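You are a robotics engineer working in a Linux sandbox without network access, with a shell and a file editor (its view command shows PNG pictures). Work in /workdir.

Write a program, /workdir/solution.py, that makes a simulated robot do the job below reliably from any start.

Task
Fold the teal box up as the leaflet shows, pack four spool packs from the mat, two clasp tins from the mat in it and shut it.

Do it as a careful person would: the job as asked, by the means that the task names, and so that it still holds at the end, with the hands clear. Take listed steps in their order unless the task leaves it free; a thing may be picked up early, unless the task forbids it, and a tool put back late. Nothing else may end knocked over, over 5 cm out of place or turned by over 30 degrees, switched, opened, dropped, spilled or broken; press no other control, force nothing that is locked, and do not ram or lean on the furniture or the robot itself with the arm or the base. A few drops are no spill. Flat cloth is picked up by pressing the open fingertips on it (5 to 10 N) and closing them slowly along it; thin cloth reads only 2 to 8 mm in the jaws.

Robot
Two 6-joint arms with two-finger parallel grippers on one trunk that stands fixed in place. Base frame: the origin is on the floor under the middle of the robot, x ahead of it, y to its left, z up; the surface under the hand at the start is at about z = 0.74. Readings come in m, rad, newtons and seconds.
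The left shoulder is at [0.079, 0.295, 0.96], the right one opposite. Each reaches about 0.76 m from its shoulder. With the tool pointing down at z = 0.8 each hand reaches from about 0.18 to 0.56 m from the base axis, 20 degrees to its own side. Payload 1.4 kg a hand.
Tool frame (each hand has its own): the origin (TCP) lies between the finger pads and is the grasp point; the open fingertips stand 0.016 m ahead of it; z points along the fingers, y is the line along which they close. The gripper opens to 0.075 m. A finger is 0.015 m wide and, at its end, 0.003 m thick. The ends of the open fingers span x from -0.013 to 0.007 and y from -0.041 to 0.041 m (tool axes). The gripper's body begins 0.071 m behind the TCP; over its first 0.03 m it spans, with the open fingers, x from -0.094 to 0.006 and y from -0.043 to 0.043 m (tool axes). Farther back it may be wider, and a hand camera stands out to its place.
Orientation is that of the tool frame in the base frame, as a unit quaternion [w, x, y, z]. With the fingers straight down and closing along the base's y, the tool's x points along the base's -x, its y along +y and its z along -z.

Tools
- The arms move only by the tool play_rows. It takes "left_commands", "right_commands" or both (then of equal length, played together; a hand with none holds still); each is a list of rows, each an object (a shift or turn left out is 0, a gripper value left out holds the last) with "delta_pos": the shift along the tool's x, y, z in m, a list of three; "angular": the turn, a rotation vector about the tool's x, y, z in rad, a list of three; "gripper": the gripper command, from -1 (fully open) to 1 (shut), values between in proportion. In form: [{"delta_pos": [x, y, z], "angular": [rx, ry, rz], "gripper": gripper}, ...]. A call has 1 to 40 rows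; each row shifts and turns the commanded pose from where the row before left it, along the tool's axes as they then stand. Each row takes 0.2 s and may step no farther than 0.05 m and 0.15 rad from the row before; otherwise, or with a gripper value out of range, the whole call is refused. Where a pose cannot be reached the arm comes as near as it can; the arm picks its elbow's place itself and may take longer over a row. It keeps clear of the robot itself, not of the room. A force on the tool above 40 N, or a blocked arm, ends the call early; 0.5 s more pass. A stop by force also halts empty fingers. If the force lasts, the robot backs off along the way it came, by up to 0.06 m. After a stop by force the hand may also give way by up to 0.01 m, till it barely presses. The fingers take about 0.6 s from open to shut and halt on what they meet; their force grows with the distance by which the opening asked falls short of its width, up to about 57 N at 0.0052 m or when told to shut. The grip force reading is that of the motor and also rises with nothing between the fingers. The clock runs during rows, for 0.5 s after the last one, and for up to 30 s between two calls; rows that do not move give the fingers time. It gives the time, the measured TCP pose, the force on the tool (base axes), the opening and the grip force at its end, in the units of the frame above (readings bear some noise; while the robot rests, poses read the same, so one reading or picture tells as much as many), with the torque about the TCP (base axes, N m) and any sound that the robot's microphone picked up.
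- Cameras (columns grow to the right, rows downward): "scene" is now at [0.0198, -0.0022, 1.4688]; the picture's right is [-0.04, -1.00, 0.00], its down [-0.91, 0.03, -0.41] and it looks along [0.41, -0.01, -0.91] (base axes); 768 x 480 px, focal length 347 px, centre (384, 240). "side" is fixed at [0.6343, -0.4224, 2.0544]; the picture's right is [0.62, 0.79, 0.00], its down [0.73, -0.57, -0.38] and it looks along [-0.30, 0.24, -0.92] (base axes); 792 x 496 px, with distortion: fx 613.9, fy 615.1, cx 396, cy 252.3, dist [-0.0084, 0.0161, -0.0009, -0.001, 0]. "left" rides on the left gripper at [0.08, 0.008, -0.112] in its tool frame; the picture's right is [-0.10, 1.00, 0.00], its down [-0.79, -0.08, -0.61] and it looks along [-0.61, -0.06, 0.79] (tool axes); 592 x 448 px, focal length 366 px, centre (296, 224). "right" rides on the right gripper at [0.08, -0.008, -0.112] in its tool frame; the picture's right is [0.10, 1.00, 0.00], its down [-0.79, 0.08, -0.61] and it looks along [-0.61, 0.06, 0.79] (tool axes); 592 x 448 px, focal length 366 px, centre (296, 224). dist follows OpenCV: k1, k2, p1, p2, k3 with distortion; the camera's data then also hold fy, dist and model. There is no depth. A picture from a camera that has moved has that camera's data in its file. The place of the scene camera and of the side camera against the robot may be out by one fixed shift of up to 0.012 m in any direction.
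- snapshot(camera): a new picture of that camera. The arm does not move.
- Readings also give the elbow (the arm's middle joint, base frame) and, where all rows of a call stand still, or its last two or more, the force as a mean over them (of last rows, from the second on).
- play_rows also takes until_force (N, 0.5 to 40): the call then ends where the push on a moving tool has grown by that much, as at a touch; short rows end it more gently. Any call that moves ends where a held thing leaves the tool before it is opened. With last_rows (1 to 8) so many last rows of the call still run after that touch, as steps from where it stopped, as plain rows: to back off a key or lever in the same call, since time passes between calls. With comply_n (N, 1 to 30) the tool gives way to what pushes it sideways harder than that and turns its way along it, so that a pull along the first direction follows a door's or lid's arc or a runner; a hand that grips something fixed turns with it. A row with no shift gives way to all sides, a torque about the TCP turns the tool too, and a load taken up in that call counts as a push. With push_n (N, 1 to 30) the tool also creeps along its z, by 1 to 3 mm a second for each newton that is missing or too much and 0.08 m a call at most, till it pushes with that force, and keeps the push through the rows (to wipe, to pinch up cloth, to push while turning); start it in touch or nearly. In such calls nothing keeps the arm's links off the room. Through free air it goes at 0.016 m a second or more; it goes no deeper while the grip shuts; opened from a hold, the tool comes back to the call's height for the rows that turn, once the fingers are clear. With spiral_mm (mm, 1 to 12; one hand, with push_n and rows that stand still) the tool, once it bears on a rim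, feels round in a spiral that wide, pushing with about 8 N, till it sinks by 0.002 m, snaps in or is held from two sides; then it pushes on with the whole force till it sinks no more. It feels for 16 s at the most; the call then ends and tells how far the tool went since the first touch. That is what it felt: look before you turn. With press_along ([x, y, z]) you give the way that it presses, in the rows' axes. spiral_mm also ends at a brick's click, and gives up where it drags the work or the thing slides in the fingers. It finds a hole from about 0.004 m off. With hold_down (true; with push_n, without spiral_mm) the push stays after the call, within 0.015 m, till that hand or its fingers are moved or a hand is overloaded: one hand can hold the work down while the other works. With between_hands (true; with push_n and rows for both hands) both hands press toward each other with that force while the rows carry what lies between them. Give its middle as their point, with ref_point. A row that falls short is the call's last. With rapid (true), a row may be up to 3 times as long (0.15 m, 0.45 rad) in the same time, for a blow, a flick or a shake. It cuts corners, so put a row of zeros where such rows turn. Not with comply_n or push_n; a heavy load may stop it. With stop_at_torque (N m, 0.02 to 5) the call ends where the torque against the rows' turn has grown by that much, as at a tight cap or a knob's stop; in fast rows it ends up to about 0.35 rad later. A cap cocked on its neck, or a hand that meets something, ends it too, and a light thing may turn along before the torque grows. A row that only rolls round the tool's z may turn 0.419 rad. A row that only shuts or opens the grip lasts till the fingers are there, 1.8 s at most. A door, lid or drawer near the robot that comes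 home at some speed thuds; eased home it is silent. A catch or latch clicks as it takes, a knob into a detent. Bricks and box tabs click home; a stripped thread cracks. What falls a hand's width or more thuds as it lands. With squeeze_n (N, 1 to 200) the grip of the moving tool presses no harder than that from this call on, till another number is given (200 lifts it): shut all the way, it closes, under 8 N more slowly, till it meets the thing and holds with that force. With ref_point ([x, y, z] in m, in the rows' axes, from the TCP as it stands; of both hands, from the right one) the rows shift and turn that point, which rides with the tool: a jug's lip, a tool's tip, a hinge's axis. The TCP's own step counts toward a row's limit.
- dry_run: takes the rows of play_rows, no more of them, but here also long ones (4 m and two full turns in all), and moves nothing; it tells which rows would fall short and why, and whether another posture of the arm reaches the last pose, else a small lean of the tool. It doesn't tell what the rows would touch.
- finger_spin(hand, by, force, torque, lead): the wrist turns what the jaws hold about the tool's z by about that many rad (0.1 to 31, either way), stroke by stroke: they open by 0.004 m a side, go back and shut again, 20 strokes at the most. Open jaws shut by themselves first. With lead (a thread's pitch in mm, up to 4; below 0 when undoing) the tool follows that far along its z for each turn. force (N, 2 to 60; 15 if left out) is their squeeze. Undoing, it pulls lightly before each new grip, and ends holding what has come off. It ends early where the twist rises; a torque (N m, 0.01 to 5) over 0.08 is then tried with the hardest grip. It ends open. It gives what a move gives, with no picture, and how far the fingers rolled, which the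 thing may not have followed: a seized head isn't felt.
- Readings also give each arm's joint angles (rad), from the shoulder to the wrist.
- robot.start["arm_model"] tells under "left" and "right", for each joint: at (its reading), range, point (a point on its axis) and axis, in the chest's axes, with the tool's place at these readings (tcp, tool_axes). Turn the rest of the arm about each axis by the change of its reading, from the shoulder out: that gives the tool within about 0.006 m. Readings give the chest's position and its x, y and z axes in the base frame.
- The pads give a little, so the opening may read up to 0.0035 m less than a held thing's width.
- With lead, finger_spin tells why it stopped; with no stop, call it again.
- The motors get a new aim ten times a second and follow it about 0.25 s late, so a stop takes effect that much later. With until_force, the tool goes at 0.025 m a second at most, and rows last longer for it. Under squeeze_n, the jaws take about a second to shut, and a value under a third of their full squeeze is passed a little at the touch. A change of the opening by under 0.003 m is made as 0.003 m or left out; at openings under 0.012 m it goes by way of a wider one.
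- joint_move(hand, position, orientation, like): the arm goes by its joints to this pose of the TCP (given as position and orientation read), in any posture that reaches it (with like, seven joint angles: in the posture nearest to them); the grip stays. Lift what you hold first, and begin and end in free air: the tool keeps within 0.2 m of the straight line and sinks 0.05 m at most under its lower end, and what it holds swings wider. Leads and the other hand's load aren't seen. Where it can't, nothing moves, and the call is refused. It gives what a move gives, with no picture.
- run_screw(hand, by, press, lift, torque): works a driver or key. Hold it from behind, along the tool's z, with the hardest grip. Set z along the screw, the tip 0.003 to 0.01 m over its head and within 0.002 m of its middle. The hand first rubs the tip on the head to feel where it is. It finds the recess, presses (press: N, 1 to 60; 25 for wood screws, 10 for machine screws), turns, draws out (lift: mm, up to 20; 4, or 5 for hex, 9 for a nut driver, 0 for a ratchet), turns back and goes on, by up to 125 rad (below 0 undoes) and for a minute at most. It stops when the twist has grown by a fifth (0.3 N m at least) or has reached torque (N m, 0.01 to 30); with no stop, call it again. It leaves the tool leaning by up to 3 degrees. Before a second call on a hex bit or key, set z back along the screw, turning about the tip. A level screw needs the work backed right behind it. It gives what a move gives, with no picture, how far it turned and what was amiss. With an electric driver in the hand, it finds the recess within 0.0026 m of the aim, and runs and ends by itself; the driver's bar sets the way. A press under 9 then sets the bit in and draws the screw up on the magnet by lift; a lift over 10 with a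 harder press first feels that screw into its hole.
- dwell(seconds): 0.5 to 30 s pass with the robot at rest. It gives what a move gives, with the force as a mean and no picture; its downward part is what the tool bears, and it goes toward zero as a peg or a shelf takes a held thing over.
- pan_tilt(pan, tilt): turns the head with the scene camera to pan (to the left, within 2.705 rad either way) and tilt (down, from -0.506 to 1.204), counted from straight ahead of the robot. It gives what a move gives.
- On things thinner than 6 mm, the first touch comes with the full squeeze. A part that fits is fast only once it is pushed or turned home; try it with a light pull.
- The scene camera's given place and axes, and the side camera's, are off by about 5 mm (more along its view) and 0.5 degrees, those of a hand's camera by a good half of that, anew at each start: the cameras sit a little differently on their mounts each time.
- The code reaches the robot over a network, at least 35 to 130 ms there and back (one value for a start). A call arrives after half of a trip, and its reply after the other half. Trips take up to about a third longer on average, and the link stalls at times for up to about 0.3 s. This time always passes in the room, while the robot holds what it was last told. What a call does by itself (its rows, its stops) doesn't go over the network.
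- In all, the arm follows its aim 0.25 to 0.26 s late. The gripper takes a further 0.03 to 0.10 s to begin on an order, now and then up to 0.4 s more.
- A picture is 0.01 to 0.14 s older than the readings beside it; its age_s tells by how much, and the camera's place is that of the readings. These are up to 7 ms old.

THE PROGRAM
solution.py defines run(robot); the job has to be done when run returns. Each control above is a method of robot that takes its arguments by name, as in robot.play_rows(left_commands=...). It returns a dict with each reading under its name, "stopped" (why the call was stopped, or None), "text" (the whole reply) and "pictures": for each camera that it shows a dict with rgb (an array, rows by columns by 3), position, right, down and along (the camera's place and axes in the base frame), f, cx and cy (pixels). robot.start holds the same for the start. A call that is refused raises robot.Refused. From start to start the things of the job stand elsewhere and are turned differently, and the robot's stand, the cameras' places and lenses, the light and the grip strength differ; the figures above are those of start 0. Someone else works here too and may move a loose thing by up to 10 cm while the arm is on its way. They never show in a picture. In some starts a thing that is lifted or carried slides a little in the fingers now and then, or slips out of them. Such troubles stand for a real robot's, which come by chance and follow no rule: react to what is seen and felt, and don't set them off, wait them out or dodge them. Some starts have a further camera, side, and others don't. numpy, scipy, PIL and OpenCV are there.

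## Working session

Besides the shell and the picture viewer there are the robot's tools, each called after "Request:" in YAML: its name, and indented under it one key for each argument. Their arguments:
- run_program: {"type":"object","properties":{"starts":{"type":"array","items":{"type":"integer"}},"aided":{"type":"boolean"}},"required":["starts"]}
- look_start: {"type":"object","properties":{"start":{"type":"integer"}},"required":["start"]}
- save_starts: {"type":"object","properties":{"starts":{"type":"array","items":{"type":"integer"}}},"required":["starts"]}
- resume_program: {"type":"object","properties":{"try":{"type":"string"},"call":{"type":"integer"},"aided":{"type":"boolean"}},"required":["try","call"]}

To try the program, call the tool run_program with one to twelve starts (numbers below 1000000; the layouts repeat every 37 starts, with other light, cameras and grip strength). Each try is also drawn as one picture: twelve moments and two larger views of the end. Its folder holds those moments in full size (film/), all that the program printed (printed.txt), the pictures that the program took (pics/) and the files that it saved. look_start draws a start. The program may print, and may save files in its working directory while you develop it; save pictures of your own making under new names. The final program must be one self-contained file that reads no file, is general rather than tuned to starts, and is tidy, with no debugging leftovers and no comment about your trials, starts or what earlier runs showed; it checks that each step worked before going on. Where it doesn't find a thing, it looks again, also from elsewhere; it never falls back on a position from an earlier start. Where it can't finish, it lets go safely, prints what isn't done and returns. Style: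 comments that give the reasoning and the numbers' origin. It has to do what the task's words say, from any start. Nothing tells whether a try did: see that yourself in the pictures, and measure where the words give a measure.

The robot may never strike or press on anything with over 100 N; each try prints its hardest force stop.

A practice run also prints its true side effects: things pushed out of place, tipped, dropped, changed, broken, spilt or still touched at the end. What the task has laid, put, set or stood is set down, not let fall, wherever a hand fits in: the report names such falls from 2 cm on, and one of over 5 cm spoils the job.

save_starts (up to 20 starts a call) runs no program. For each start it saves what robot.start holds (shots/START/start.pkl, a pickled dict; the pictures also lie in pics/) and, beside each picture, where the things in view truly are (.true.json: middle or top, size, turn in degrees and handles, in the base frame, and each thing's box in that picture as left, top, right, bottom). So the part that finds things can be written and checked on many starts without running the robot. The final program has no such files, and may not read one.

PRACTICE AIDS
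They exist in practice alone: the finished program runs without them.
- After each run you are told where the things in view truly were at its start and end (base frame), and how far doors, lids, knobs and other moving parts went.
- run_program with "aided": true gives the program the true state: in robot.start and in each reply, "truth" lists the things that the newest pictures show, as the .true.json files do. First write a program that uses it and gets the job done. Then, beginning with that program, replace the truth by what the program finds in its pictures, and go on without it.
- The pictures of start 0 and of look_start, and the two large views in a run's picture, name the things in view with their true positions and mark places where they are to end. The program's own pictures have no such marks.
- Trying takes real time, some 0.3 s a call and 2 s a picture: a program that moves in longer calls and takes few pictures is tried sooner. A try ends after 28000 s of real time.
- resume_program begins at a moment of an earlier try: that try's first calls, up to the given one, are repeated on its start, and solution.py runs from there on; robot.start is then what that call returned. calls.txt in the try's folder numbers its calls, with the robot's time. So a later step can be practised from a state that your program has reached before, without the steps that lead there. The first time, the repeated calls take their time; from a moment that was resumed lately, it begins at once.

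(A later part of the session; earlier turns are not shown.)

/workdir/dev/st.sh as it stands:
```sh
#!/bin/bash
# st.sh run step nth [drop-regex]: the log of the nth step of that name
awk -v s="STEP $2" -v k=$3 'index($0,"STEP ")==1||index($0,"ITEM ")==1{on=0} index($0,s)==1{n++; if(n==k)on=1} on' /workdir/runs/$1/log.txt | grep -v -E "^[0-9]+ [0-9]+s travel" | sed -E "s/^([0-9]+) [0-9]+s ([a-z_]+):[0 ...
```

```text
truly, at the start (base frame, m): teal box middle [0.479, -0.304, 0.741], turned 174.0 degrees; spool pack middle [0.379, 0.01, 0.759], turned -99.0 degrees; teal box inside top [0.479, -0.306, 0.743], turned 174.0 degrees; spool pack middle [0.474, 0.097, 0.759], turned -96.0 degrees; spool pack middle [0.386, 0.104, 0.759], turned -90.0 degrees; spool pack middle [0.467, 0.003, 0.759], turned -88.0 degrees; clasp tin middle [0.555, -0.003, 0.756], turned -94.0 degrees; clasp tin middle [0.562, 0.091, 0.756], turned -94.0 degrees; teal box right side middle [0.356, -0.291, 0.741], turned to 0.0 degrees (shut 90.0, open 0.0); teal box right front ear middle [0.369, -0.179, 0.741], turned to -0.0 degrees (shut 90.0, open 0.0); teal box right back ear middle [0.344, -0.403, 0.741], turned to 0.0 degrees (shut 90.0, open 0.0); teal box front wall middle [0.491, -0.192, 0.741], turned to -0.0 degrees (shut 90.0, open 0.0); teal box wall top middle [0.495, -0.162, 0.741], turned to -0.0 degrees (shut 90.0, open 0.0); teal box inner wall middle [0.498, -0.133, 0.741], turned to -0.0 degrees (shut 90.0, open 0.0); teal box back wall middle [0.466, -0.417, 0.741], turned to -0.0 degrees (shut 90.0, open 0.0); teal box right lid wing middle [0.342, -0.515, 0.741], turned to 0.0 degrees (shut 90.0, open 0.0)
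truly, at the end (base frame, m): teal box middle [0.39, -0.147, 0.741], turned -179.0 degrees; spool pack middle [0.348, -0.206, 0.757], turned 0.0 degrees; teal box inside top [0.391, -0.148, 0.743], turned -179.0 degrees; spool pack middle [0.429, -0.205, 0.757], turned 1.0 degrees; spool pack middle [0.429, -0.155, 0.757], turned 0.0 degrees; spool pack middle [0.346, -0.154, 0.757], turned 175.0 degrees; clasp tin middle [0.435, -0.107, 0.754], turned -132.0 degrees; clasp tin middle [0.355, -0.11, 0.754], turned -169.0 degrees; teal box right back ear middle [0.324, -0.231, 0.768], turned to 89.5 degrees (shut 90.0, open 0.0); teal box back wall middle [0.391, -0.234, 0.768], turned to 87.8 degrees (shut 90.0, open 0.0); teal box right lid wing middle [0.299, -0.152, 0.77], turned to 90.6 degrees (shut 90.0, open 0.0); teal box left back ear middle [0.459, -0.229, 0.768], turned to 89.5 degrees (shut 90.0, open 0.0); teal box right side middle [0.294, -0.148, 0.768], turned to 89.7 degrees (shut 90.0, open 0.0); teal box lid middle [0.391, -0.154, 0.791], turned to 94.5 degrees (shut 90.0, open 0.0)
truly, parts that move: teal box right side turns from 90 (shut) to 0 (open) degrees: 0 at the start, 0 to 150.2 on the way, 89.7 at the end; teal box right front ear turns from 90 (shut) to 0 (open) degrees: -0 at the start, -35.7 to 154.8 on the way, 89.6 at the end; teal box right back ear turns from 90 (shut) to 0 (open) degrees: 0 at the start, -36 to 154.4 on the way, 89.5 at the end; teal box front wall turns from 90 (shut) to 0 (open) degrees: -0 at the start, -1 to 90.6 on the way, 89.5 at the end; teal box wall top turns from 90 (shut) to 0 (open) degrees: -0 at the start, -0.3 to 98.6 on the way, 89.9 at the end; teal box inner wall turns from 90 (shut) to 0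 (open) degrees: -0 at the start, -1.3 to 110.4 on the way, 89.3 at the end; teal box back wall turns from 90 (shut) to 0 (open) degrees: -0 at the start, -1.1 to 90.5 on the way, 87.8 at the end; teal box right lid wing turns from 90 (shut) to 0 (open) degrees: 0 at the start, 0 to 152.4 on the way, 90.6 at the end
463 far wing: right hand out of reach, approached as far as the arm can: row 15 (row 15: the arm would meet the ro
478 far wing: right hand out of reach, approached as far as the arm can: row 15 (row 15: the arm would meet the ro
744 DONE
nW11 nW25 nW61 c nW84 fW4 fW16 fW33 fW88 c nbe92 nfe88 c ffe89 c fbe92 c wt28 c FW39 c c iw97 t fg3 fg6 fg10 fg27 fg88 fg89 fg89 c ng8 ng21 c ng84 ng86 fl5 fl17 fl27 fl61 c BW33 ir ir ir il il il c lid93 | [393 -138 1] fW=90 nW=90 ffe=90 nfe=90 fbe=90 nbe=90 FW=90 wt=83 iw=97 BW=91 lid=93 fl=87 fg=89 ng=89 3026s

start 1007: the program ran to its end; ended at 1855 s after 669 calls; force stops 0; side effects: none; picture: runs/111_start1007/film.png
truly, at the start (base frame, m): teal box middle [0.472, -0.091, 0.741], turned 168.0 degrees; spool pack middle [0.601, 0.283, 0.759], turned 88.0 degrees; teal box inside top [0.472, -0.093, 0.743], turned 168.0 degrees; spool pack middle [0.606, 0.19, 0.759], turned 97.0 degrees; spool pack middle [0.513, 0.278, 0.759], turned 99.0 degrees; spool pack middle [0.518, 0.185, 0.759], turned 91.0 degrees; clasp tin middle [0.43, 0.18, 0.756], turned 93.0 degrees; clasp tin middle [0.425, 0.274, 0.756], turned 93.0 degrees; teal box right side middle [0.352, -0.066, 0.741], turned to -0.0 degrees (shut 90.0, open 0.0); teal box right back ear middle [0.329, -0.176, 0.741], turned to 0.0 degrees (shut 90.0, open 0.0); teal box right front ear middle [0.375, 0.044, 0.741],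 turned to -0.0 degrees (shut 90.0, open 0.0); teal box back wall middle [0.449, -0.202, 0.741], turned to -0.0 degrees (shut 90.0, open 0.0); mat middle [0.516, 0.232, 0.742], turned 93.0 degrees; teal box front wall middle [0.496, 0.02, 0.741], turned to -0.0 degrees (shut 90.0, open 0.0); teal box right lid wing middle [0.316, -0.288, 0.741], turned to 0.0 degrees (shut 90.0, open 0.0); teal box wall top middle [0.502, 0.049, 0.741], turned to -0.0 degrees (shut 90.0, open 0.0)
truly, at the end (base frame, m): teal box middle [0.468, -0.085, 0.741], turned -173.0 degrees; spool pack middle [0.516, -0.137, 0.757], turned -172.0 degrees; teal box inside top [0.468, -0.086, 0.743], turned -173.0 degrees; spool pack middle [0.441, -0.146, 0.757], turned -174.0 degrees; spool pack middle [0.434, -0.099, 0.757], turned 4.0 degrees; spool pack middle [0.513, -0.093, 0.757], turned 8.0 degrees; clasp tin middle [0.424, -0.05, 0.754], turned 76.0 degrees; clasp tin middle [0.505, -0.042, 0.754], turned 139.0 degrees; mat middle [0.516, 0.232, 0.742], turned 93.0 degrees; teal box right back ear middle [0.411, -0.175, 0.768], turned to 89.6 degrees (shut 90.0, open 0.0)
truly, parts that move: teal box right side turns from 90 (shut) to 0 (open) degrees: -0 at the start, -0 to 148.4 on the way, 88.8 at the end; teal box right back ear turns from 90 (shut) to 0 (open) degrees: 0 at the start, -28.2 to 154.6 on the way, 89.6 at the end; teal box right front ear turns from 90 (shut) to 0 (open) degrees: -0 at the start, -27.9 to 154.1 on the way, 89.6 at the end; teal box back wall turns from 90 (shut) to 0 (open) degrees: -0 at the start, -2.1 to 90.5 on the way, 88.3 at the end; teal box front wall turns from 90 (shut) to 0 (open) degrees: -0 at the start, -0.4 to 90.5 on the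 way, 89.5 at the end; teal box right lid wing turns from 90 (shut) to 0 (open) degrees: 0 at the start, 0 to 151.7 on the way, 88.2 at the end; teal box wall top turns from 90 (shut) to 0 (open) degrees: -0 at the start, -0.2 to 98.5 on the way, 82.6 at the end; teal box lid flap turns from 90 (shut) to 0 (open) degrees: 0 at the start, 0 to 115.4 on the way, 86 at the end
582 spool pack: left hand out of reach, approached as far as the arm can: row 1 (row 1: the arm can't take that po
669 DONE
d fW8 fW19 fW87 c nW9 nW25 nW84 nfe90 fbe91 c nbe92 ffe90 c wt33 c FW47 c iw97 c ng11 ng23 c fg10 fg23 fg89 c fg93 c ng86 fl14 fl29 fl63 c BW29 il ir il ir il il il ir lid92 | [468 -84 6] fW=90 nW=90 ffe=90 nfe=90 fbe=90 nbe=90 FW=90 wt=83 iw=97 BW=92 lid=92 fl=87 fg=89 ng=89 2746s

start 1008: the program ran to its end; ended at 2568 s after 912 calls; force stops 1, the hardest at 40 N; side effects: none; picture: runs/111_start1008/film.png
truly, at the start (base frame, m): teal box middle [0.397, -0.143, 0.741], turned -173.0 degrees; spool pack middle [0.456, 0.171, 0.759], turned -85.0 degrees; teal box inside top [0.397, -0.145, 0.743], turned -173.0 degrees; spool pack middle [0.368, 0.173, 0.759], turned -96.0 degrees; spool pack middle [0.371, 0.267, 0.759], turned -87.0 degrees; spool pack middle [0.459, 0.265, 0.759], turned -93.0 degrees; clasp tin middle [0.544, 0.169, 0.756], turned -91.0 degrees; clasp tin middle [0.547, 0.263, 0.756], turned -91.0 degrees; teal box right front ear middle [0.262, -0.046, 0.741], turned to -0.0 degrees (shut 90.0, open 0.0); teal box right side middle [0.275, -0.157, 0.741], turned to 0.0 degrees (shut 90.0, open 0.0); mat middle [0.457, 0.218, 0.742], turned -91.0 degrees; teal box front wall middle [0.384, -0.031, 0.741], turned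 to -0.0 degrees (shut 90.0, open 0.0); teal box wall top middle [0.38, -0.001, 0.741], turned to -0.0 degrees (shut 90.0, open 0.0); teal box inner wall middle [0.377, 0.028, 0.741], turned to -0.0 degrees (shut 90.0, open 0.0); teal box right back ear middle [0.288, -0.269, 0.741], turned to 0.0 degrees (shut 90.0, open 0.0); teal box back wall middle [0.41, -0.256, 0.741], turned to -0.0 degrees (shut 90.0, open 0.0)
truly, at the end (base frame, m): teal box middle [0.342, -0.26, 0.741], turned -180.0 degrees; spool pack middle [0.303, -0.322, 0.757], turned 0.0 degrees; teal box inside top [0.342, -0.261, 0.743], turned -180.0 degrees; spool pack middle [0.384, -0.321, 0.757], turned 0.0 degrees; spool pack middle [0.305, -0.274, 0.757], turned 179.0 degrees; spool pack middle [0.382, -0.276, 0.757], turned 0.0 degrees; clasp tin middle [0.381, -0.22, 0.754], turned -152.0 degrees; clasp tin middle [0.3, -0.223, 0.754], turned 71.0 degrees; teal box lid flap middle [0.342, -0.524, 0.886], turned to 55.4 degrees (shut 90.0, open 0.0); teal box right lid wing middle [0.25, -0.448, 0.837], turned to 90.1 degrees (shut 90.0, open 0.0); teal box lid middle [0.342, -0.457, 0.818], turned to -0.5 degrees (shut 90.0, open 0.0); teal box left lid wing middle [0.435, -0.448, 0.837], turned to 87.3 degrees (shut 90.0, open 0.0); teal box right back ear middle [0.275, -0.345, 0.768], turned to 85.2 degrees (shut 90.0, open 0.0); teal box back wall middle [0.342, -0.368, 0.757], turned to 34.9 degrees (shut 90.0, open 0.0); teal box left back ear middle [0.409, -0.345, 0.768], turned to 86.6 degrees (shut 90.0, open 0.0); teal box right side middle [0.245, -0.26, 0.768], turned to 89.5 degrees (shut 90.0, open 0.0)
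truly, parts that move: teal box right front ear turns from 90 (shut) to 0 (open) degrees: -0 at the start, -29.1 to 154.9 on the way, 89.6 at the end; teal box right side turns from 90 (shut) to 0 (open) degrees: 0 at the start, 0 to 148.6 on the way, 89.5 at the end; teal box front wall turns from 90 (shut) to 0 (open) degrees: -0 at the start, -1.2 to 90.6 on the way, 89.5 at the end; teal box wall top turns from 90 (shut) to 0 (open) degrees: -0 at the start, -0.3 to 99.1 on the way, 80.8 at the end; teal box inner wall turns from 90 (shut) to 0 (open) degrees: -0 at the start, -1.3 to 108.7 on the way, 98.3 at the end; teal box right back ear turns from 90 (shut) to 0 (open) degrees: 0 at the start, -29.5 to 153.9 on the way, 85.2 at the end; teal box back wall turns from 90 (shut) to 0 (open) degrees: -0 at the start, -1.1 to 35.3 on the way, 34.9 at the end; teal box right lid wing turns from 90 (shut) to 0 (open) degrees: 0 at the start, 0 to 158.9 on the way, 90.1 at the end
119 near wall: the left hand cannot reach [ 0.306 -0.132  0.754]
198 far wall: stopped in row 2 (right hand): the arm was blocked (forearm on the robot's body); the commanded pose
225 far wall: right hand out of reach, approached as far as the arm can: row 1 (row 1: the arm would meet the robo
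262 far wall: right hand out of reach, approached as far as the arm can: row 1 (row 1: the arm would meet the robo
567 near wing: stopped in row 2 (right hand): the force on the tool passed its limit at 40 N (the readings are fro
629 carry: stopped in row 27 (right hand): the arm was blocked; the commanded pose is now the measured one
662 near wing: stopped in row 18 (right hand): the arm was blocked; the commanded pose is now the measured one
788 spool pack: the spool pack seems to have been moved
854 clasp tin: the clasp tin seems to have been moved
892 clasp tin: the clasp tin seems to have been moved
912 Not done: time cap.
nW8 nW24 nW67 c nW67 c fW-1 fW5 fW14 fW29 fW65 fW51 fW65 fW52 fW65 c fW53 fW86 c nW53 fW92 nW82 nW89 c nbe91 nfe89 ffe91 c fbe91 c wt22 c FW38 c FW52 iw97 ng11 ng11 ng26 c fg10 fg22 fg89 c c c ng93 c fl7 fl21 fl67 BW32 il ir il ir il il il ir il ir ir il ir ir | [336 -264 0] fW=90 nW=90 ffe=90 nfe=90 fbe=90 nbe=90 FW=90 wt=83 iw=97 BW=31 lid=3 fl=58 fg=89 ng=89 3678s

start 1009: the program ran to its end; ended at 1869 s after 660 calls; force stops 1, the hardest at 40 N; side effects: none; picture: runs/111_start1009/film.png
truly, at the start (base frame, m): teal box middle [0.405, -0.212, 0.741], turned -173.0 degrees; spool pack middle [0.316, 0.22, 0.759], turned -82.0 degrees; teal box inside top [0.405, -0.214, 0.743], turned -173.0 degrees; spool pack middle [0.411, 0.132, 0.759], turned -80.0 degrees; spool pack middle [0.323, 0.126, 0.759], turned -91.0 degrees; spool pack middle [0.404, 0.226, 0.759], turned -88.0 degrees; clasp tin middle [0.492, 0.232, 0.756], turned -86.0 degrees; clasp tin middle [0.498, 0.138, 0.756], turned -86.0 degrees; teal box right front ear middle [0.269, -0.116, 0.741], turned to -0.0 degrees (shut 90.0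, open 0.0); mat middle [0.407, 0.179, 0.742], turned -86.0 degrees; teal box inner wall middle [0.384, -0.041, 0.741], turned to -0.0 degrees (shut 90.0, open 0.0); teal box wall top middle [0.387, -0.07, 0.741], turned to -0.0 degrees (shut 90.0, open 0.0); teal box front wall middle [0.391, -0.1, 0.741], turned to -0.0 degrees (shut 90.0, open 0.0); teal box right side middle [0.283, -0.228, 0.741], turned to 0.0 degrees (shut 90.0, open 0.0); teal box left front ear middle [0.513, -0.085, 0.741], turned to -0.0 degrees (shut 90.0, open 0.0); teal box right back ear middle [0.297, -0.339, 0.741], turned to 0.0 degrees (shut 90.0, open 0.0)
truly, at the end (base frame, m): teal box middle [0.4, -0.152, 0.741], turned 179.0 degrees; spool pack middle [0.438, -0.212, 0.757], turned 0.0 degrees; teal box inside top [0.4, -0.154, 0.743], turned 179.0 degrees; spool pack middle [0.359, -0.209, 0.757], turned -2.0 degrees; spool pack middle [0.361, -0.158, 0.757], turned 174.0 degrees; spool pack middle [0.442, -0.167, 0.757], turned 0.0 degrees; clasp tin middle [0.362, -0.114, 0.754], turned -90.0 degrees; clasp tin middle [0.442, -0.116, 0.754], turned 150.0 degrees; teal box right back ear middle [0.331, -0.233, 0.768], turned to 90.7 degrees (shut 90.0, open 0.0); teal box back wall middle [0.398, -0.239, 0.768], turned to 88.7 degrees (shut 90.0, open 0.0); mat middle [0.407, 0.179, 0.742], turned -86.0 degrees; teal box left back ear middle [0.466, -0.237, 0.768], turned to 89.6 degrees (shut 90.0, open 0.0); teal box right lid wing middle [0.307, -0.154, 0.77], turned to 88.1 degrees (shut 90.0, open 0.0); teal box right side middle [0.303, -0.15, 0.768], turned to 89.6 degrees (shut 90.0, open 0.0)
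truly, parts that move: teal box right front ear turns from 90 (shut) to 0 (open) degrees: -0 at the start, -26.5 to 154.2 on the way, 89.6 at the end; teal box inner wall turns from 90 (shut) to 0 (open) degrees: -0 at the start, -0.4 to 105.6 on the way, 98.4 at the end; teal box wall top turns from 90 (shut) to 0 (open) degrees: -0 at the start, -0.3 to 98.5 on the way, 80.7 at the end; teal box front wall turns from 90 (shut) to 0 (open) degrees: -0 at the start, -0.6 to 90.5 on the way, 89.5 at the end; teal box right side turns from 90 (shut) to 0 (open) degrees: 0 at the start, 0 to 147.5 on the way, 89.6 at the end; teal box left front ear turns from 90 (shut) to 0 (open) degrees: -0 at the start, -34.7 to 153.4 on the way, 89.6 at the end; teal box right back ear turns from 90 (shut) to 0 (open) degrees: 0 at the start, -26.8 to 154.2 on the way, 90.7 at the end; teal box right lid wing turns from 90 (shut) to 0 (open) degrees: 0 at the start, 0 to 150.3 on the way, 88.1 at the end
81 near wall: stopped in row 3 (right hand): the force on the tool passed its limit at 40 N (the readings are fro
660 DONE
nW1 nW2 nW19 d fW7 fW23 fW87 nW83 c nbe90 nfe91 ffe90 c fbe91 c wt32 c FW50 c iw97 ng19 c fg9 fg25 fg89 fg92 c ng84 fl15 fl25 c fl59 c BW29 ir il ir il ir il il ir lid88 | [393 -137 -1] fW=90 nW=90 ffe=90 nfe=90 fbe=90 nbe=90 FW=90 wt=83 iw=97 BW=90 lid=88 fl=88 fg=89 ng=89 2742s

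start 1010: the program ran to its end; ended at 2014 s after 760 calls; force stops 5, the hardest at 40 N; side effects: none; picture: runs/111_start1010/film.png
truly, at the start (base frame, m): teal box middle [0.385, -0.275, 0.741], turned 178.0 degrees; spool pack middle [0.352, 0.076, 0.759], turned -87.0 degrees; teal box inside top [0.385, -0.277, 0.743], turned 178.0 degrees; spool pack middle [0.273, -0.026, 0.759], turned -90.0 degrees; spool pack middle [0.36, -0.018, 0.759], turned -79.0 degrees; spool pack middle [0.264, 0.068, 0.759], turned -81.0 degrees; clasp tin middle [0.448, -0.009, 0.756], turned -85.0 degrees; clasp tin middle [0.439, 0.084, 0.756], turned -85.0 degrees; teal box back wall middle [0.382, -0.389, 0.741], turned to -0.0 degrees (shut 90.0, open 0.0); teal box right side middle [0.262, -0.271, 0.741], turned to 0.0 degrees (shut 90.0, open 0.0); teal box right back ear middle [0.259, -0.384, 0.741], turned to 0.0 degrees (shut 90.0, open 0.0); teal box front wall middle [0.389, -0.162, 0.741], turned to -0.0 degrees (shut 90.0, open 0.0); teal box left side middle [0.508, -0.279, 0.741], turned to 0.0 degrees (shut 90.0, open 0.0); teal box wall top middle [0.39, -0.132, 0.741], turned to -0.0 degrees (shut 90.0, open 0.0); teal box right front ear middle [0.266, -0.159, 0.741], turned to -0.0 degrees (shut 90.0, open 0.0); teal box left back ear middle [0.505, -0.392, 0.741], turned to 0.0 degrees (shut 90.0, open 0.0)
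truly, at the end (base frame, m): teal box middle [0.389, -0.158, 0.741], turned 180.0 degrees; spool pack middle [0.351, -0.217, 0.757], turned 0.0 degrees; teal box inside top [0.389, -0.16, 0.743], turned 180.0 degrees; spool pack middle [0.428, -0.218, 0.757], turned 1.0 degrees; spool pack middle [0.35, -0.162, 0.757], turned -4.0 degrees; spool pack middle [0.431, -0.169, 0.757], turned 0.0 degrees; clasp tin middle [0.428, -0.114, 0.754], turned -48.0 degrees; clasp tin middle [0.348, -0.116, 0.754], turned -10.0 degrees; teal box right back ear middle [0.322, -0.242, 0.768], turned to 89.5 degrees (shut 90.0, open 0.0); teal box back wall middle [0.389, -0.246, 0.768], turned to 87.7 degrees (shut 90.0, open 0.0); teal box right lid wing middle [0.298, -0.163, 0.77], turned to 90.8 degrees (shut 90.0, open 0.0); teal box left back ear middle [0.457, -0.242, 0.768], turned to 89.5 degrees (shut 90.0, open 0.0); teal box right side middle [0.293, -0.158, 0.768], turned to 89.9 degrees (shut 90.0, open 0.0); teal box lid middle [0.389, -0.165, 0.791], turned to 94.6 degrees (shut 90.0, open 0.0)
truly, parts that move: teal box back wall turns from 90 (shut) to 0 (open) degrees: -0 at the start, -1 to 90.5 on the way, 87.7 at the end; teal box right side turns from 90 (shut) to 0 (open) degrees: 0 at the start, 0 to 149 on the way, 89.9 at the end; teal box right back ear turns from 90 (shut) to 0 (open) degrees: 0 at the start, -31.2 to 155 on the way, 89.5 at the end; teal box front wall turns from 90 (shut) to 0 (open) degrees: -0 at the start, -0.9 to 90.6 on the way, 89.5 at the end; teal box left side turns from 90 (shut) to 0 (open) degrees: 0 at the start, 0 to 149.5 on the way, 89.8 at the end; teal box wall top turns from 90 (shut) to 0 (open) degrees: -0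 at the start, -0.3 to 98.6 on the way, 81.2 at the end; teal box right front ear turns from 90 (shut) to 0 (open) degrees: -0 at the start, -30.8 to 154.2 on the way, 89.6 at the end; teal box left back ear turns from 90 (shut) to 0 (open) degrees: 0 at the start, -32.8 to 154.3 on the way, 89.5 at the end
132 near wall: stopped in row 3 (right hand): the force on the tool passed its limit at 40 N (the readings are fro
146 near wall: stopped in row 3 (right hand): the force on the tool passed its limit at 40 N (the readings are fro
490 near wing: stopped in row 2 (right hand): the force on the tool passed its limit at 40 N (the readings are fro
504 near wing: stopped in row 2 (right hand): the force on the tool passed its limit at 40 N (the readings are fro
525 near wing: stopped in row 1 (right hand): the force on the tool passed its limit at 40 N (the readings are fro
760 DONE
d fW9 fW22 fW88 c nW0 nW0 c nW8 nW24 nW65 c nW84 c fbe92 nfe88 nbe92 c ffe90 c wt35 c FW44 c FW52 iw97 c fg21 fg90 c ng9 ng9 ng9 c ng9 ng24 c ng84 ng86 c fl10 fl22 fl67 BW35 ir ir ir ir ir ir c lid91 | [381 -162 -0] fW=90 nW=90 ffe=90 nfe=90 fbe=90 nbe=90 FW=90 wt=83 iw=97 BW=91 lid=91 fl=87 fg=89 ng=89 3054s

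start 1011: the program ran to its end; ended at 2153 s after 769 calls; force stops 0; side effects: none; picture: runs/111_start1011/film.png
truly, at the start (base frame, m): teal box middle [0.421, -0.184, 0.741], turned 159.0 degrees; spool pack middle [0.546, 0.2, 0.759], turned 95.0 degrees; teal box inside top [0.421, -0.186, 0.743], turned 159.0 degrees; spool pack middle [0.563, 0.107, 0.759], turned 104.0 degrees; spool pack middle [0.459, 0.184, 0.759], turned 106.0 degrees; spool pack middle [0.476, 0.091, 0.759], turned 98.0 degrees; clasp tin middle [0.389, 0.075, 0.756], turned 100.0 degrees; clasp tin middle [0.372, 0.168, 0.756], turned 100.0 degrees; teal box right side middle [0.306, -0.141, 0.741], turned to -0.0 degrees (shut 90.0, open 0.0); teal box right front ear middle [0.346, -0.035, 0.741], turned to -0.0 degrees (shut 90.0, open 0.0); teal box front wall middle [0.462, -0.079, 0.741], turned to -0.0 degrees (shut 90.0, open 0.0); teal box right back ear middle [0.266, -0.246, 0.741], turned to 0.0 degrees (shut 90.0, open 0.0); teal box wall top middle [0.472, -0.051, 0.741], turned to -0.0 degrees (shut 90.0, open 0.0); teal box inner wall middle [0.483, -0.023, 0.741], turned to -0.0 degrees (shut 90.0, open 0.0); teal box back wall middle [0.381, -0.29, 0.741], turned to -0.0 degrees (shut 90.0, open 0.0); mat middle [0.468, 0.138, 0.742], turned 100.0 degrees
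truly, at the end (base frame, m): teal box middle [0.449, -0.167, 0.741], turned -172.0 degrees; spool pack middle [0.546, 0.2, 0.759], turned 95.0 degrees; teal box inside top [0.449, -0.169, 0.743], turned -172.0 degrees; spool pack middle [0.563, 0.107, 0.759], turned 104.0 degrees; spool pack middle [0.459, 0.184, 0.759], turned 106.0 degrees; spool pack middle [0.476, 0.091, 0.759], turned 98.0 degrees; clasp tin middle [0.389, 0.075, 0.756], turned 100.0 degrees; clasp tin middle [0.372, 0.168, 0.756], turned 100.0 degrees; teal box right lid wing middle [0.367, -0.405, 0.742], turned to 0.3 degrees (shut 90.0, open 0.0); teal box lid flap middle [0.492, -0.489, 0.742], turned to 0.0 degrees (shut 90.0, open 0.0); teal box lid middle [0.478, -0.387, 0.742], turned to -0.1 degrees (shut 90.0, open 0.0); teal box right back ear middle [0.392, -0.259, 0.769], turned to 89.7 degrees (shut 90.0, open 0.0); teal box back wall middle [0.464, -0.28, 0.742], turned to 0.0 degrees (shut 90.0, open 0.0); teal box right side middle [0.352, -0.18, 0.768], turned to 88.0 degrees (shut 90.0, open 0.0)
truly, parts that move: teal box right side turns from 90 (shut) to 0 (open) degrees: -0 at the start, -0 to 150.1 on the way, 88 at the end; teal box right front ear turns from 90 (shut) to 0 (open) degrees: -0 at the start, -35 to 154.3 on the way, 89.6 at the end; teal box front wall turns from 90 (shut) to 0 (open) degrees: -0 at the start, -2.2 to 20.3 on the way, 6.4 at the end; teal box right back ear turns from 90 (shut) to 0 (open) degrees: 0 at the start, -35.3 to 154.4 on the way, 89.7 at the end; teal box wall top turns from 90 (shut) to 0 (open) degrees: -0 at the start, -0.3 to 95.9 on the way, 52.3 at the end; teal box inner wall turns from 90 (shut) to 0 (open) degrees: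 -0 at the start, -1.2 to 11.2 on the way, 0.1 at the end; teal box back wall turns from 90 (shut) to 0 (open) degrees: -0 at the start, -0.9 to 0.2 on the way, 0 at the end; teal box lid flap turns from 90 (shut) to 0 (open) degrees: 0 at the start, 0 to 0 on the way, 0 at the end
769 Not done: the front wall is not locked.
d nW9 nW25 nW63 c fW5 fW5 fW10 fW23 fW88 c nW89 c nbe92 ffe89 nfe88 c fbe91 c wt35 c FW-1 FW1 FW2 FW2 c FW3 c FW2 FW2 FW2 c FW4 FW1 c FW4 FW4 c FW4 FW4 c FW1 | [452 -170 7] fW=88 nW=86 ffe=87 nfe=85 fbe=91 nbe=92 wt=60 iw=-3 3142s
```

```bash
cd /workdir; W=135 dev/st.sh 111_start1011 "wall top" 1 | tail -3;  for k in 1 2 5; do W=135 dev/st.sh 111_start1011 "front wall" $k ; done; grep -A1 "STEP front wall" runs/111_start1011/log.txt | grep STEP | cut -c1-70; grep -n "CAL" runs/111_start1011/log.txt
```

```text
310 L(52 236 107) e(0 -1 2) g36.9/0 F(-1 -9 -4) 
311 unpin R(-27 117 81) e(1 -3 1) g0.0/40 F(0 2 -4) 
316 LOOK [456 -418 31] FW=-11 wt=35 iw=7 | err  
STEP front wall m=1.15 s=0.97 l-1,20/r-1,33 FW=52 wt=56 iw=5
329 brace R(-88 -33 10) e(-3 2 -1) g74.9/0 F(1 -0 3) 
330 brace R(-87 -32 8) e(-3 3 7) g74.6/0 F(-2 0 21) 
331 brace R(-78 -33 7) e(-2 2 7) g51.0/0 F(-5 0 22) 
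334 L(13 157 33) e(-1 -1 1) g52.0/0 F(-11 6 5) 
335 L(15 141 63) e(1 -6 6) g52.3/0 F(-0 2 -6) 
336 L(14 131 73) e(0 -1 -4) g52.3/1 F(-0 3 -6) 
337 L(14 109 93) e(0 -1 -2) g52.0/0 F(-10 8 2) 
338 L(4 71 102) e(-10 -7 -4) g52.0/0 F(-13 10 1) 
339 L(6 49 93) e(-8 2 -11) g52.0/0 F(-12 9 2) 
340 L(3 41 80) e(-11 3 -18) g52.0/0 F(-14 10 2) 
341 L(3 38 62) e(-11 8 -25) g52.0/0 F(-12 9 3) 
342 L(3 40 41) e(-11 13 -34) g52.0/0 F(-6 5 3) 
343 L(2 43 30) e(-12 16 -37) g52.0/0 F(-1 2 3) 
344 L(0 42 30) e(-14 14 -37) g52.0/0 F(-3 3 2) 
345 L(16 141 141) e(2 2 1) g52.0/0 F(11 -6 -3) 
346 unbrace R(-89 -99 96) e(1 1 -1) g74.9/0 F(-6 5 0) 
351 LOOK [468 -262 -8] wt=48 iw=-5 | err  
STEP front wall m=1.41 s=1.01 l-1,20/r-1,33 FW=52 wt=56 iw=5
355 brace R(-86 -35 11) e(-2 -0 -0) g74.9/0 F(1 -0 4) 
356 brace R(-86 -34 9) e(-2 1 7) g74.9/0 F(-2 -0 20) 
357 brace R(-78 -34 7) e(-3 1 7) g52.5/0 F(-6 -1 21) 
360 L(12 151 37) e(-2 -1 1) g52.0/0 F(-11 5 4) 
361 L(16 136 64) e(2 -5 3) g52.3/1 F(0 2 -6) 
362 L(14 125 73) e(-0 0 -5) g52.3/1 F(-1 3 -5) 
363 L(4 88 99) e(-10 -14 4) g52.0/0 F(-11 6 1) 
364 L(5 72 89) e(-9 1 -13) g52.0/0 F(-13 8 1) 
365 L(10 46 86) e(-4 5 -12) g52.0/0 F(-12 9 1) 
366 L(5 39 83) e(-9 3 -14) g52.0/0 F(-13 10 2) 
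367 L(5 38 64) e(-9 8 -23) g52.0/0 F(-13 10 2) 
368 L(3 41 40) e(-11 14 -36) g52.0/0 F(-11 6 3) 
369 L(2 43 30) e(-12 15 -37) g52.0/0 F(-1 0 4) 
370 L(2 42 29) e(-12 15 -38) g52.0/0 F(1 1 3) 
371 L(16 140 141) e(2 1 1) g52.0/0 F(11 -6 -2) 
372 unbrace R(-89 -100 96) e(-1 1 -1) g74.9/0 F(-7 5 -2) 
377 LOOK [470 -261 -8] wt=42 | err  
STEP front wall m=1.34 s=0.40 l-1,20/r-1,33 FW=52 wt=56 iw=5
442 brace R(-86 -34 11) e(-2 1 -0) g74.9/0 F(-0 0 2) 
443 brace R(-85 -33 9) e(-1 2 7) g74.9/0 F(-1 -0 20) 
444 brace R(-77 -34 8) e(-2 1 7) g52.8/0 F(-5 -1 21) 
447 L(12 149 40) e(-2 -1 -1) g52.0/0 F(-8 6 4) 
448 L(16 134 66) e(2 -5 3) g52.3/1 F(2 1 -6) 
449 L(13 123 73) e(-1 -0 -6) g52.3/1 F(-0 5 -6) 
450 L(13 99 93) e(-1 -1 -1) g52.0/0 F(-8 9 2) 
451 L(2 65 95) e(-12 -5 -6) g52.0/0 F(-9 8 2) 
452 L(6 45 82) e(-8 5 -15) g52.0/0 F(-11 8 1) 
453 L(4 37 81) e(-10 2 -14) g52.0/0 F(-11 10 2) 
454 L(2 37 61) e(-12 7 -26) g52.0/0 F(-10 10 2) 
455 L(0 40 42) e(-14 13 -33) g52.0/0 F(-7 6 4) 
456 L(-1 40 35) e(-15 12 -32) g52.0/0 F(1 -1 3) 
457 L(-0 41 33) e(-14 13 -34) g52.0/0 F(-2 2 2) 
458 L(15 140 141) e(1 1 1) g52.0/0 F(8 -6 -3) 
459 unbrace R(-87 -100 97) e(0 1 -0) g74.9/0 F(-7 4 -2) 
464 LOOK [485 -219 -1] FW=3 wt=43 iw=5 | err  
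STEP front wall m=1.15 s=0.97 l-1,20/r-1,33 FW=52 wt=56 iw=5
STEP front wall m=1.41 s=1.01 l-1,20/r-1,33 FW=52 wt=56 iw=5
STEP front wall m=1.44 s=1.02 l-1,20/r-1,33 FW=52 wt=56 iw=5
STEP front wall m=1.39 s=0.71 l-1,20/r-1,33 FW=52 wt=56 iw=5
STEP front wall m=1.34 s=0.40 l-1,20/r-1,33 FW=52 wt=56 iw=5
STEP front wall m=1.48 s=1.02 l-1,20/r-1,33 FW=52 wt=56 iw=5
STEP front wall m=1.51 s=0.73 l-1,20/r-1,33 FW=52 wt=56 iw=5
STEP front wall m=1.53 s=0.73 l-1,20/r-1,33 FW=52 wt=56 iw=5
STEP front wall m=1.47 s=1.02 l-1,20/r-1,33 FW=52 wt=56 iw=5
STEP front wall m=1.45 s=0.72 l-1,20/r-1,33 FW=52 wt=56 iw=5
STEP front wall m=1.41 s=0.97 l-1,20/r-1,33 FW=52 wt=56 iw=5
STEP front wall m=1.38 s=0.65 l-1,20/r-1,33 FW=52 wt=56 iw=5
STEP front wall m=1.14 s=0.63 l-1,20/r-1,33 FW=52 wt=56 iw=5
STEP front wall m=1.16 s=0.63 l-1,20/r-1,33 FW=52 wt=56 iw=5
STEP front wall m=1.08 s=0.96 l-1,20/r-1,33 FW=52 wt=56 iw=5
22:CAL left True [-0.1 -1.2  0.5  1.8 -0.9  0.8] [13.8  1.  -2.5]
41:CAL right True [-0.6 -1.2  0.3 -2.   0.5  4.1] [-6.6 -2.3  0.8]
```

```bash
cd /workdir && grep "STEP\|LOOK\|PRINT\|CAL" runs/111_start1008/log.txt | sed -E 's/\| err.*//' | cut -c1-150 | head -62
```

```text
CAL left True [ 0.7 -0.8 -0.5  0.1 -2.  -5.9] [-7.3  4.  -2.3]
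38 LOOK [392 -146 7]  
CAL right True [-0.2 -1.1  0.3 -6.6  0.5 -3.3] [-31.1  -0.6   2.5]
73 LOOK [392 -146 7]  
STEP near wall m=0.70 s=0.64 r+1,-12 nW=16
84 LOOK [393 -146 7] nW=8 
STEP near wall m=0.77 s=0.71 r+1,-12 nW=24
95 LOOK [393 -146 7] nW=24 
STEP near wall m=2.08 s=0.65 r-1,0 nW=89 nfe=-8 nbe=-8
106 LOOK [395 -148 6] nW=67 nbe=-3 
STEP carry m=1.92 s=1.14 r-1,0 [364 -115 16] 
115 LOOK [376 -113 15] nW=67 nbe=-3 
STEP near wall m=1.00 s=0.85 l+1,30 nW=90 nfe=-8 nbe=-8
PRINT near wall: the left hand cannot reach [ 0.306 -0.132  0.754]
125 LOOK [388 -120 13] nW=67 nfe=-6 nbe=-2 
STEP carry m=2.05 s=1.15 r+1,0 [349 -165 16] 
134 LOOK [362 -161 15] nW=67 nfe=-2 nbe=-2 
STEP far wall m=1.38 s=0.42 r+1,-12 fW=16
146 LOOK [300 -190 19] nW=65 nfe=-2 nbe=-2 
STEP far wall m=4.14 s=0.80 r+1,-12 fW=15
157 LOOK [301 -190 19] fW=5 nW=65 nfe=-2 nbe=-2 
STEP far wall m=3.91 s=0.84 r+1,-12 fW=21
168 LOOK [299 -190 18] fW=14 nW=65 nfe=-2 nbe=-2 
STEP far wall m=3.82 s=0.85 r+1,-12 fW=30
179 LOOK [301 -189 18] fW=29 nW=65 nfe=-2 nbe=-2 
STEP far wall m=3.99 s=0.65 r+1,0 fW=89 ffe=-8 fbe=-8
190 LOOK [298 -195 19] fW=65 nW=65 nfe=-2 fbe=-2 nbe=-2 
STEP far wall m=1.74 s=0.96 r+1,30 fW=90 ffe=-8 fbe=-8
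PRINT far wall: stopped in row 2 (right hand): the arm was blocked (forearm on the robot's body); the commanded pose is now the measured one
206 LOOK [297 -200 19] fW=51 nW=65 nfe=-2 fbe=-2 nbe=-2 
STEP far wall m=3.97 s=0.55 r-1,0 fW=89 ffe=-8 fbe=-8
217 LOOK [292 -206 19] fW=65 nW=65 nfe=-2 nbe=-2 
STEP far wall m=1.86 s=0.68 r+1,30 fW=90 ffe=-8 fbe=-8
PRINT far wall: right hand out of reach, approached as far as the arm can: row 1 (row 1: the arm would meet the robot's body; short by 0.02 m and 0.03
233 LOOK [284 -217 22] fW=52 nW=65 nfe=-2 fbe=-2 nbe=-2 
STEP far wall m=4.26 s=0.45 r-1,0 fW=89 ffe=-8 fbe=-8
244 LOOK [281 -223 23] fW=65 nW=64 nfe=-2 nbe=-2 
STEP carry m=3.29 s=1.15 r+1,0 [349 -215 8] 
253 LOOK [335 -221 9] fW=66 nW=64 nfe=-2 nbe=-2 
STEP far wall m=2.47 s=1.15 r+1,0 fW=90 ffe=-8 fbe=-8
PRINT far wall: right hand out of reach, approached as far as the arm can: row 1 (row 1: the arm would meet the robot's body; short by 0.005 m and 0.0
270 LOOK [340 -222 9] fW=53 nW=65 nfe=-2 fbe=-3 nbe=-2 
STEP far wall m=1.18 s=0.86 r-1,15 fW=89 ffe=-8 fbe=-8
281 LOOK [352 -221 7] fW=86 nW=65 ffe=-13 nfe=-2 fbe=-13 nbe=-2 
STEP carry m=1.91 s=1.14 r-1,0 [409 -440 48] 
290 LOOK [410 -446 48] fW=86 nW=65 ffe=-10 nfe=-2 fbe=-11 nbe=-2 
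STEP near wall m=2.40 s=1.08 r+1,15 nW=90 nfe=-8 nbe=-8
300 LOOK [406 -448 45] fW=68 nW=53 ffe=-8 fbe=-10 nbe=-3 
STEP far wall m=1.93 s=1.14 r-1,0 fW=90 ffe=-8 fbe=-8
310 LOOK [418 -444 46] fW=92 nW=53 ffe=-20 fbe=-5 nbe=-3 
STEP near wall m=3.25 s=0.70 r+1,30 nW=89 nfe=-8 nbe=-8
321 LOOK [417 -451 45] fW=91 nW=82 ffe=-19 nfe=-2 fbe=-7 nbe=-3 
STEP near wall m=1.64 s=0.73 r+1,15 nW=90 nfe=-8 nbe=-8
331 LOOK [409 -458 44] fW=91 nW=89 ffe=-19 nfe=-13 fbe=-6 nbe=-11 
STEP carry m=3.87 s=1.15 r+1,0 [409 -290 16] 
340 LOOK [409 -289 16] fW=90 nW=85 ffe=-20 nfe=-12 fbe=-21 nbe=-11 
STEP near back ear m=4.19 s=1.08 r-1,0/l+1,0 nbe=90
357 LOOK [411 -289 17] fW=91 nW=84 ffe=-20 nfe=-13 fbe=-22 nbe=91 
STEP near front ear m=1.45 s=0.95 r-1,20/l+1,0 nfe=90
374 LOOK [411 -289 17] fW=91 nW=85 ffe=-21 nfe=89 fbe=-22 nbe=91 
STEP far front ear m=0.74 s=0.69 r+1,0/l+1,0 ffe=90
391 LOOK [411 -289 17] fW=89 nW=85 ffe=91 nfe=89 fbe=-22 nbe=92 
```

```bash
cd /workdir && ls runs/111_start1011/film; for s in 1003 1010 1006; do W=135 dev/st.sh 111_start$s "wall top" 1 | tail -1 ; W=135 dev/st.sh 111_start$s "front wall" 1 | grep -v "unbrace"; done; W=135 dev/st.sh 111_start1011 "wall top" 1
```

```text
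00_0s.png
01_430s.png
02_688s.png
03_974s.png
04_1262s.png
05_1443s.png
06_1584s.png
07_1747s.png
08_1907s.png
09_2058s.png
10_2085s.png
11_2153s.png
275 LOOK [422 -326 6] FW=-4 wt=34 | err  
STEP front wall m=1.92 s=1.14 l-1,20/r-1,24 FW=52 wt=56 iw=5
288 brace R(-85 -35 12) e(-0 0 1) g74.9/0 F(-1 -1 4) 
289 brace R(-87 -35 4) e(-2 -0 3) g74.8/0 F(-5 -2 19) 
290 brace R(-79 -35 3) e(-4 -0 2) g52.4/0 F(-5 -1 20) 
293 L(12 159 32) e(-2 1 0) g51.9/0 F(-10 7 3) 
294 L(15 145 61) e(1 -1 3) g52.2/1 F(0 3 -6) 
295 L(15 129 77) e(1 -2 -0) g52.2/1 F(1 4 -6) 
296 L(13 108 93) e(-1 -0 -2) g52.1/1 F(-9 10 2) 
297 L(12 75 107) e(-2 -2 2) g51.9/0 F(-10 11 2) 
298 L(13 46 103) e(-1 -1 -0) g51.9/0 F(-10 11 2) 
299 L(13 36 97) e(-1 -1 -1) g51.8/0 F(-10 11 5) 
300 L(13 30 82) e(-1 0 -5) g51.7/0 F(-8 10 6) 
301 lag63/15 L(13 31 68) e(-1 4 -8) g51.7/0 F(-5 3 7) 
302 lag77/17 L(14 32 64) e(-0 4 -3) g51.7/0 F(-0 0 8) 
303 lag73/16 L(15 32 64) e(1 4 -3) g51.7/0 F(-1 1 8) 
304 L(15 139 140) e(1 0 -0) g51.9/0 F(9 -5 -2) 
310 LOOK [428 -287 -8] FW=51 wt=57 iw=-3 | err  
330 LOOK [378 -368 0] FW=-3 wt=35 iw=3 | err  
STEP front wall m=1.23 s=1.03 l-1,20/r-1,24 FW=52 wt=56 iw=5
343 brace R(-85 -34 11) e(-1 1 0) g75.0/0 F(1 0 4) 
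344 brace R(-87 -33 8) e(-2 2 7) g74.7/0 F(-4 0 23) 
345 brace R(-77 -33 8) e(-2 2 7) g51.4/0 F(-5 -1 22) 
348 L(11 154 35) e(-3 -0 2) g52.0/0 F(-8 6 3) 
349 L(14 139 62) e(-0 -4 2) g52.2/1 F(-1 2 -6) 
350 L(14 128 73) e(0 0 -5) g52.2/1 F(0 4 -7) 
351 L(16 103 100) e(2 -2 5) g52.2/1 F(-10 11 1) 
352 L(17 78 99) e(3 3 -4) g52.0/0 F(-9 11 2) 
353 L(17 49 97) e(3 6 -4) g52.0/0 F(-10 13 3) 
354 L(17 40 95) e(3 3 -4) g52.0/0 F(-11 12 3) 
355 L(17 33 82) e(3 4 -6) g51.8/0 F(-10 13 5) 
356 L(17 31 76) e(3 4 1) g51.8/0 F(-1 3 8) 
357 lag81/17 L(17 30 74) e(3 2 7) g51.5/0 F(0 1 11) 
358 lag86/18 L(17 28 74) e(3 1 7) g51.5/0 F(0 0 11) 
359 L(15 140 140) e(1 1 0) g52.0/0 F(9 -6 -2) 
365 LOOK [395 -315 -7] FW=44 wt=53 | err  
297 LOOK [439 -368 7] FW=-4 wt=28 iw=-5 | err  
STEP front wall m=0.80 s=0.76 l-1,20/r-1,24 FW=52 wt=56 iw=5
310 brace R(-86 -34 12) e(-1 1 1) g74.7/0 F(0 -1 4) 
311 brace R(-85 -34 5) e(-1 1 4) g74.5/0 F(-2 -0 19) 
312 brace R(-78 -34 4) e(-3 1 4) g53.1/0 F(-5 1 19) 
315 L(15 161 33) e(1 -0 1) g52.0/0 F(-8 7 4) 
316 L(16 145 60) e(2 -5 8) g52.2/1 F(-1 3 -7) 
317 L(17 137 70) e(3 -0 -5) g52.2/1 F(1 3 -7) 
318 L(15 116 91) e(1 1 -4) g52.2/1 F(-9 11 1) 
319 L(16 80 115) e(2 -4 8) g52.0/0 F(-10 12 2) 
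320 L(17 57 106) e(3 5 0) g52.0/0 F(-11 14 2) 
321 L(17 45 89) e(3 7 -9) g52.0/0 F(-9 14 4) 
322 L(17 36 85) e(3 6 -3) g51.7/0 F(-9 13 7) 
323 lag73/14 L(17 32 81) e(3 5 6) g51.7/0 F(-10 12 11) 
324 lag100/20 L(17 29 80) e(3 1 13) g51.5/0 F(-6 6 12) 
325 lag110/24 L(16 28 80) e(2 -0 13) g51.5/0 F(-1 1 12) 
326 L(15 139 141) e(1 -1 1) g52.0/0 F(8 -8 -3) 
332 LOOK [483 -267 0] FW=39 wt=54 | err  
STEP wall top m=0.90 s=0.90 r-1,20/l-1,0 wt=28
299 REFUSED joint_move it found no way there; nothing moved
300 land R(-30 166 9) e(-2 2 -0) g74.9/0 F(0 -1 3) 
301 land R(-30 167 2) e(-2 4 4) g74.9/0 F(0 3 26) 
302 prise R(-29 169 4) e(-1 2 6) g66.0/6 F(-2 0 20) 
303 prise R(-30 167 14) e(-2 -0 4) g61.4/8 F(-2 9 21) 
304 L(49 206 35) e(-3 1 -1) g36.9/0 F(1 9 4) 
305 L(53 173 25) e(1 1 -1) g36.9/0 F(-0 11 3) 
306 R(-25 169 51) e(3 -2 1) g73.6/0 F(4 -4 -2) 
307 R(-30 120 24) e(-2 -0 0) g0.0/39 F(1 1 4) 
308 R(-33 123 5) e(-5 3 5) g0.0/40 F(0 1 24) 
309 L(56 141 73) e(4 -12 20) g37.2/1 F(-1 13 1) 
310 L(52 236 107) e(0 -1 2) g36.9/0 F(-1 -9 -4) 
311 unpin R(-27 117 81) e(1 -3 1) g0.0/40 F(0 2 -4) 
316 LOOK [456 -418 31] FW=-11 wt=35 iw=7 | err  
```

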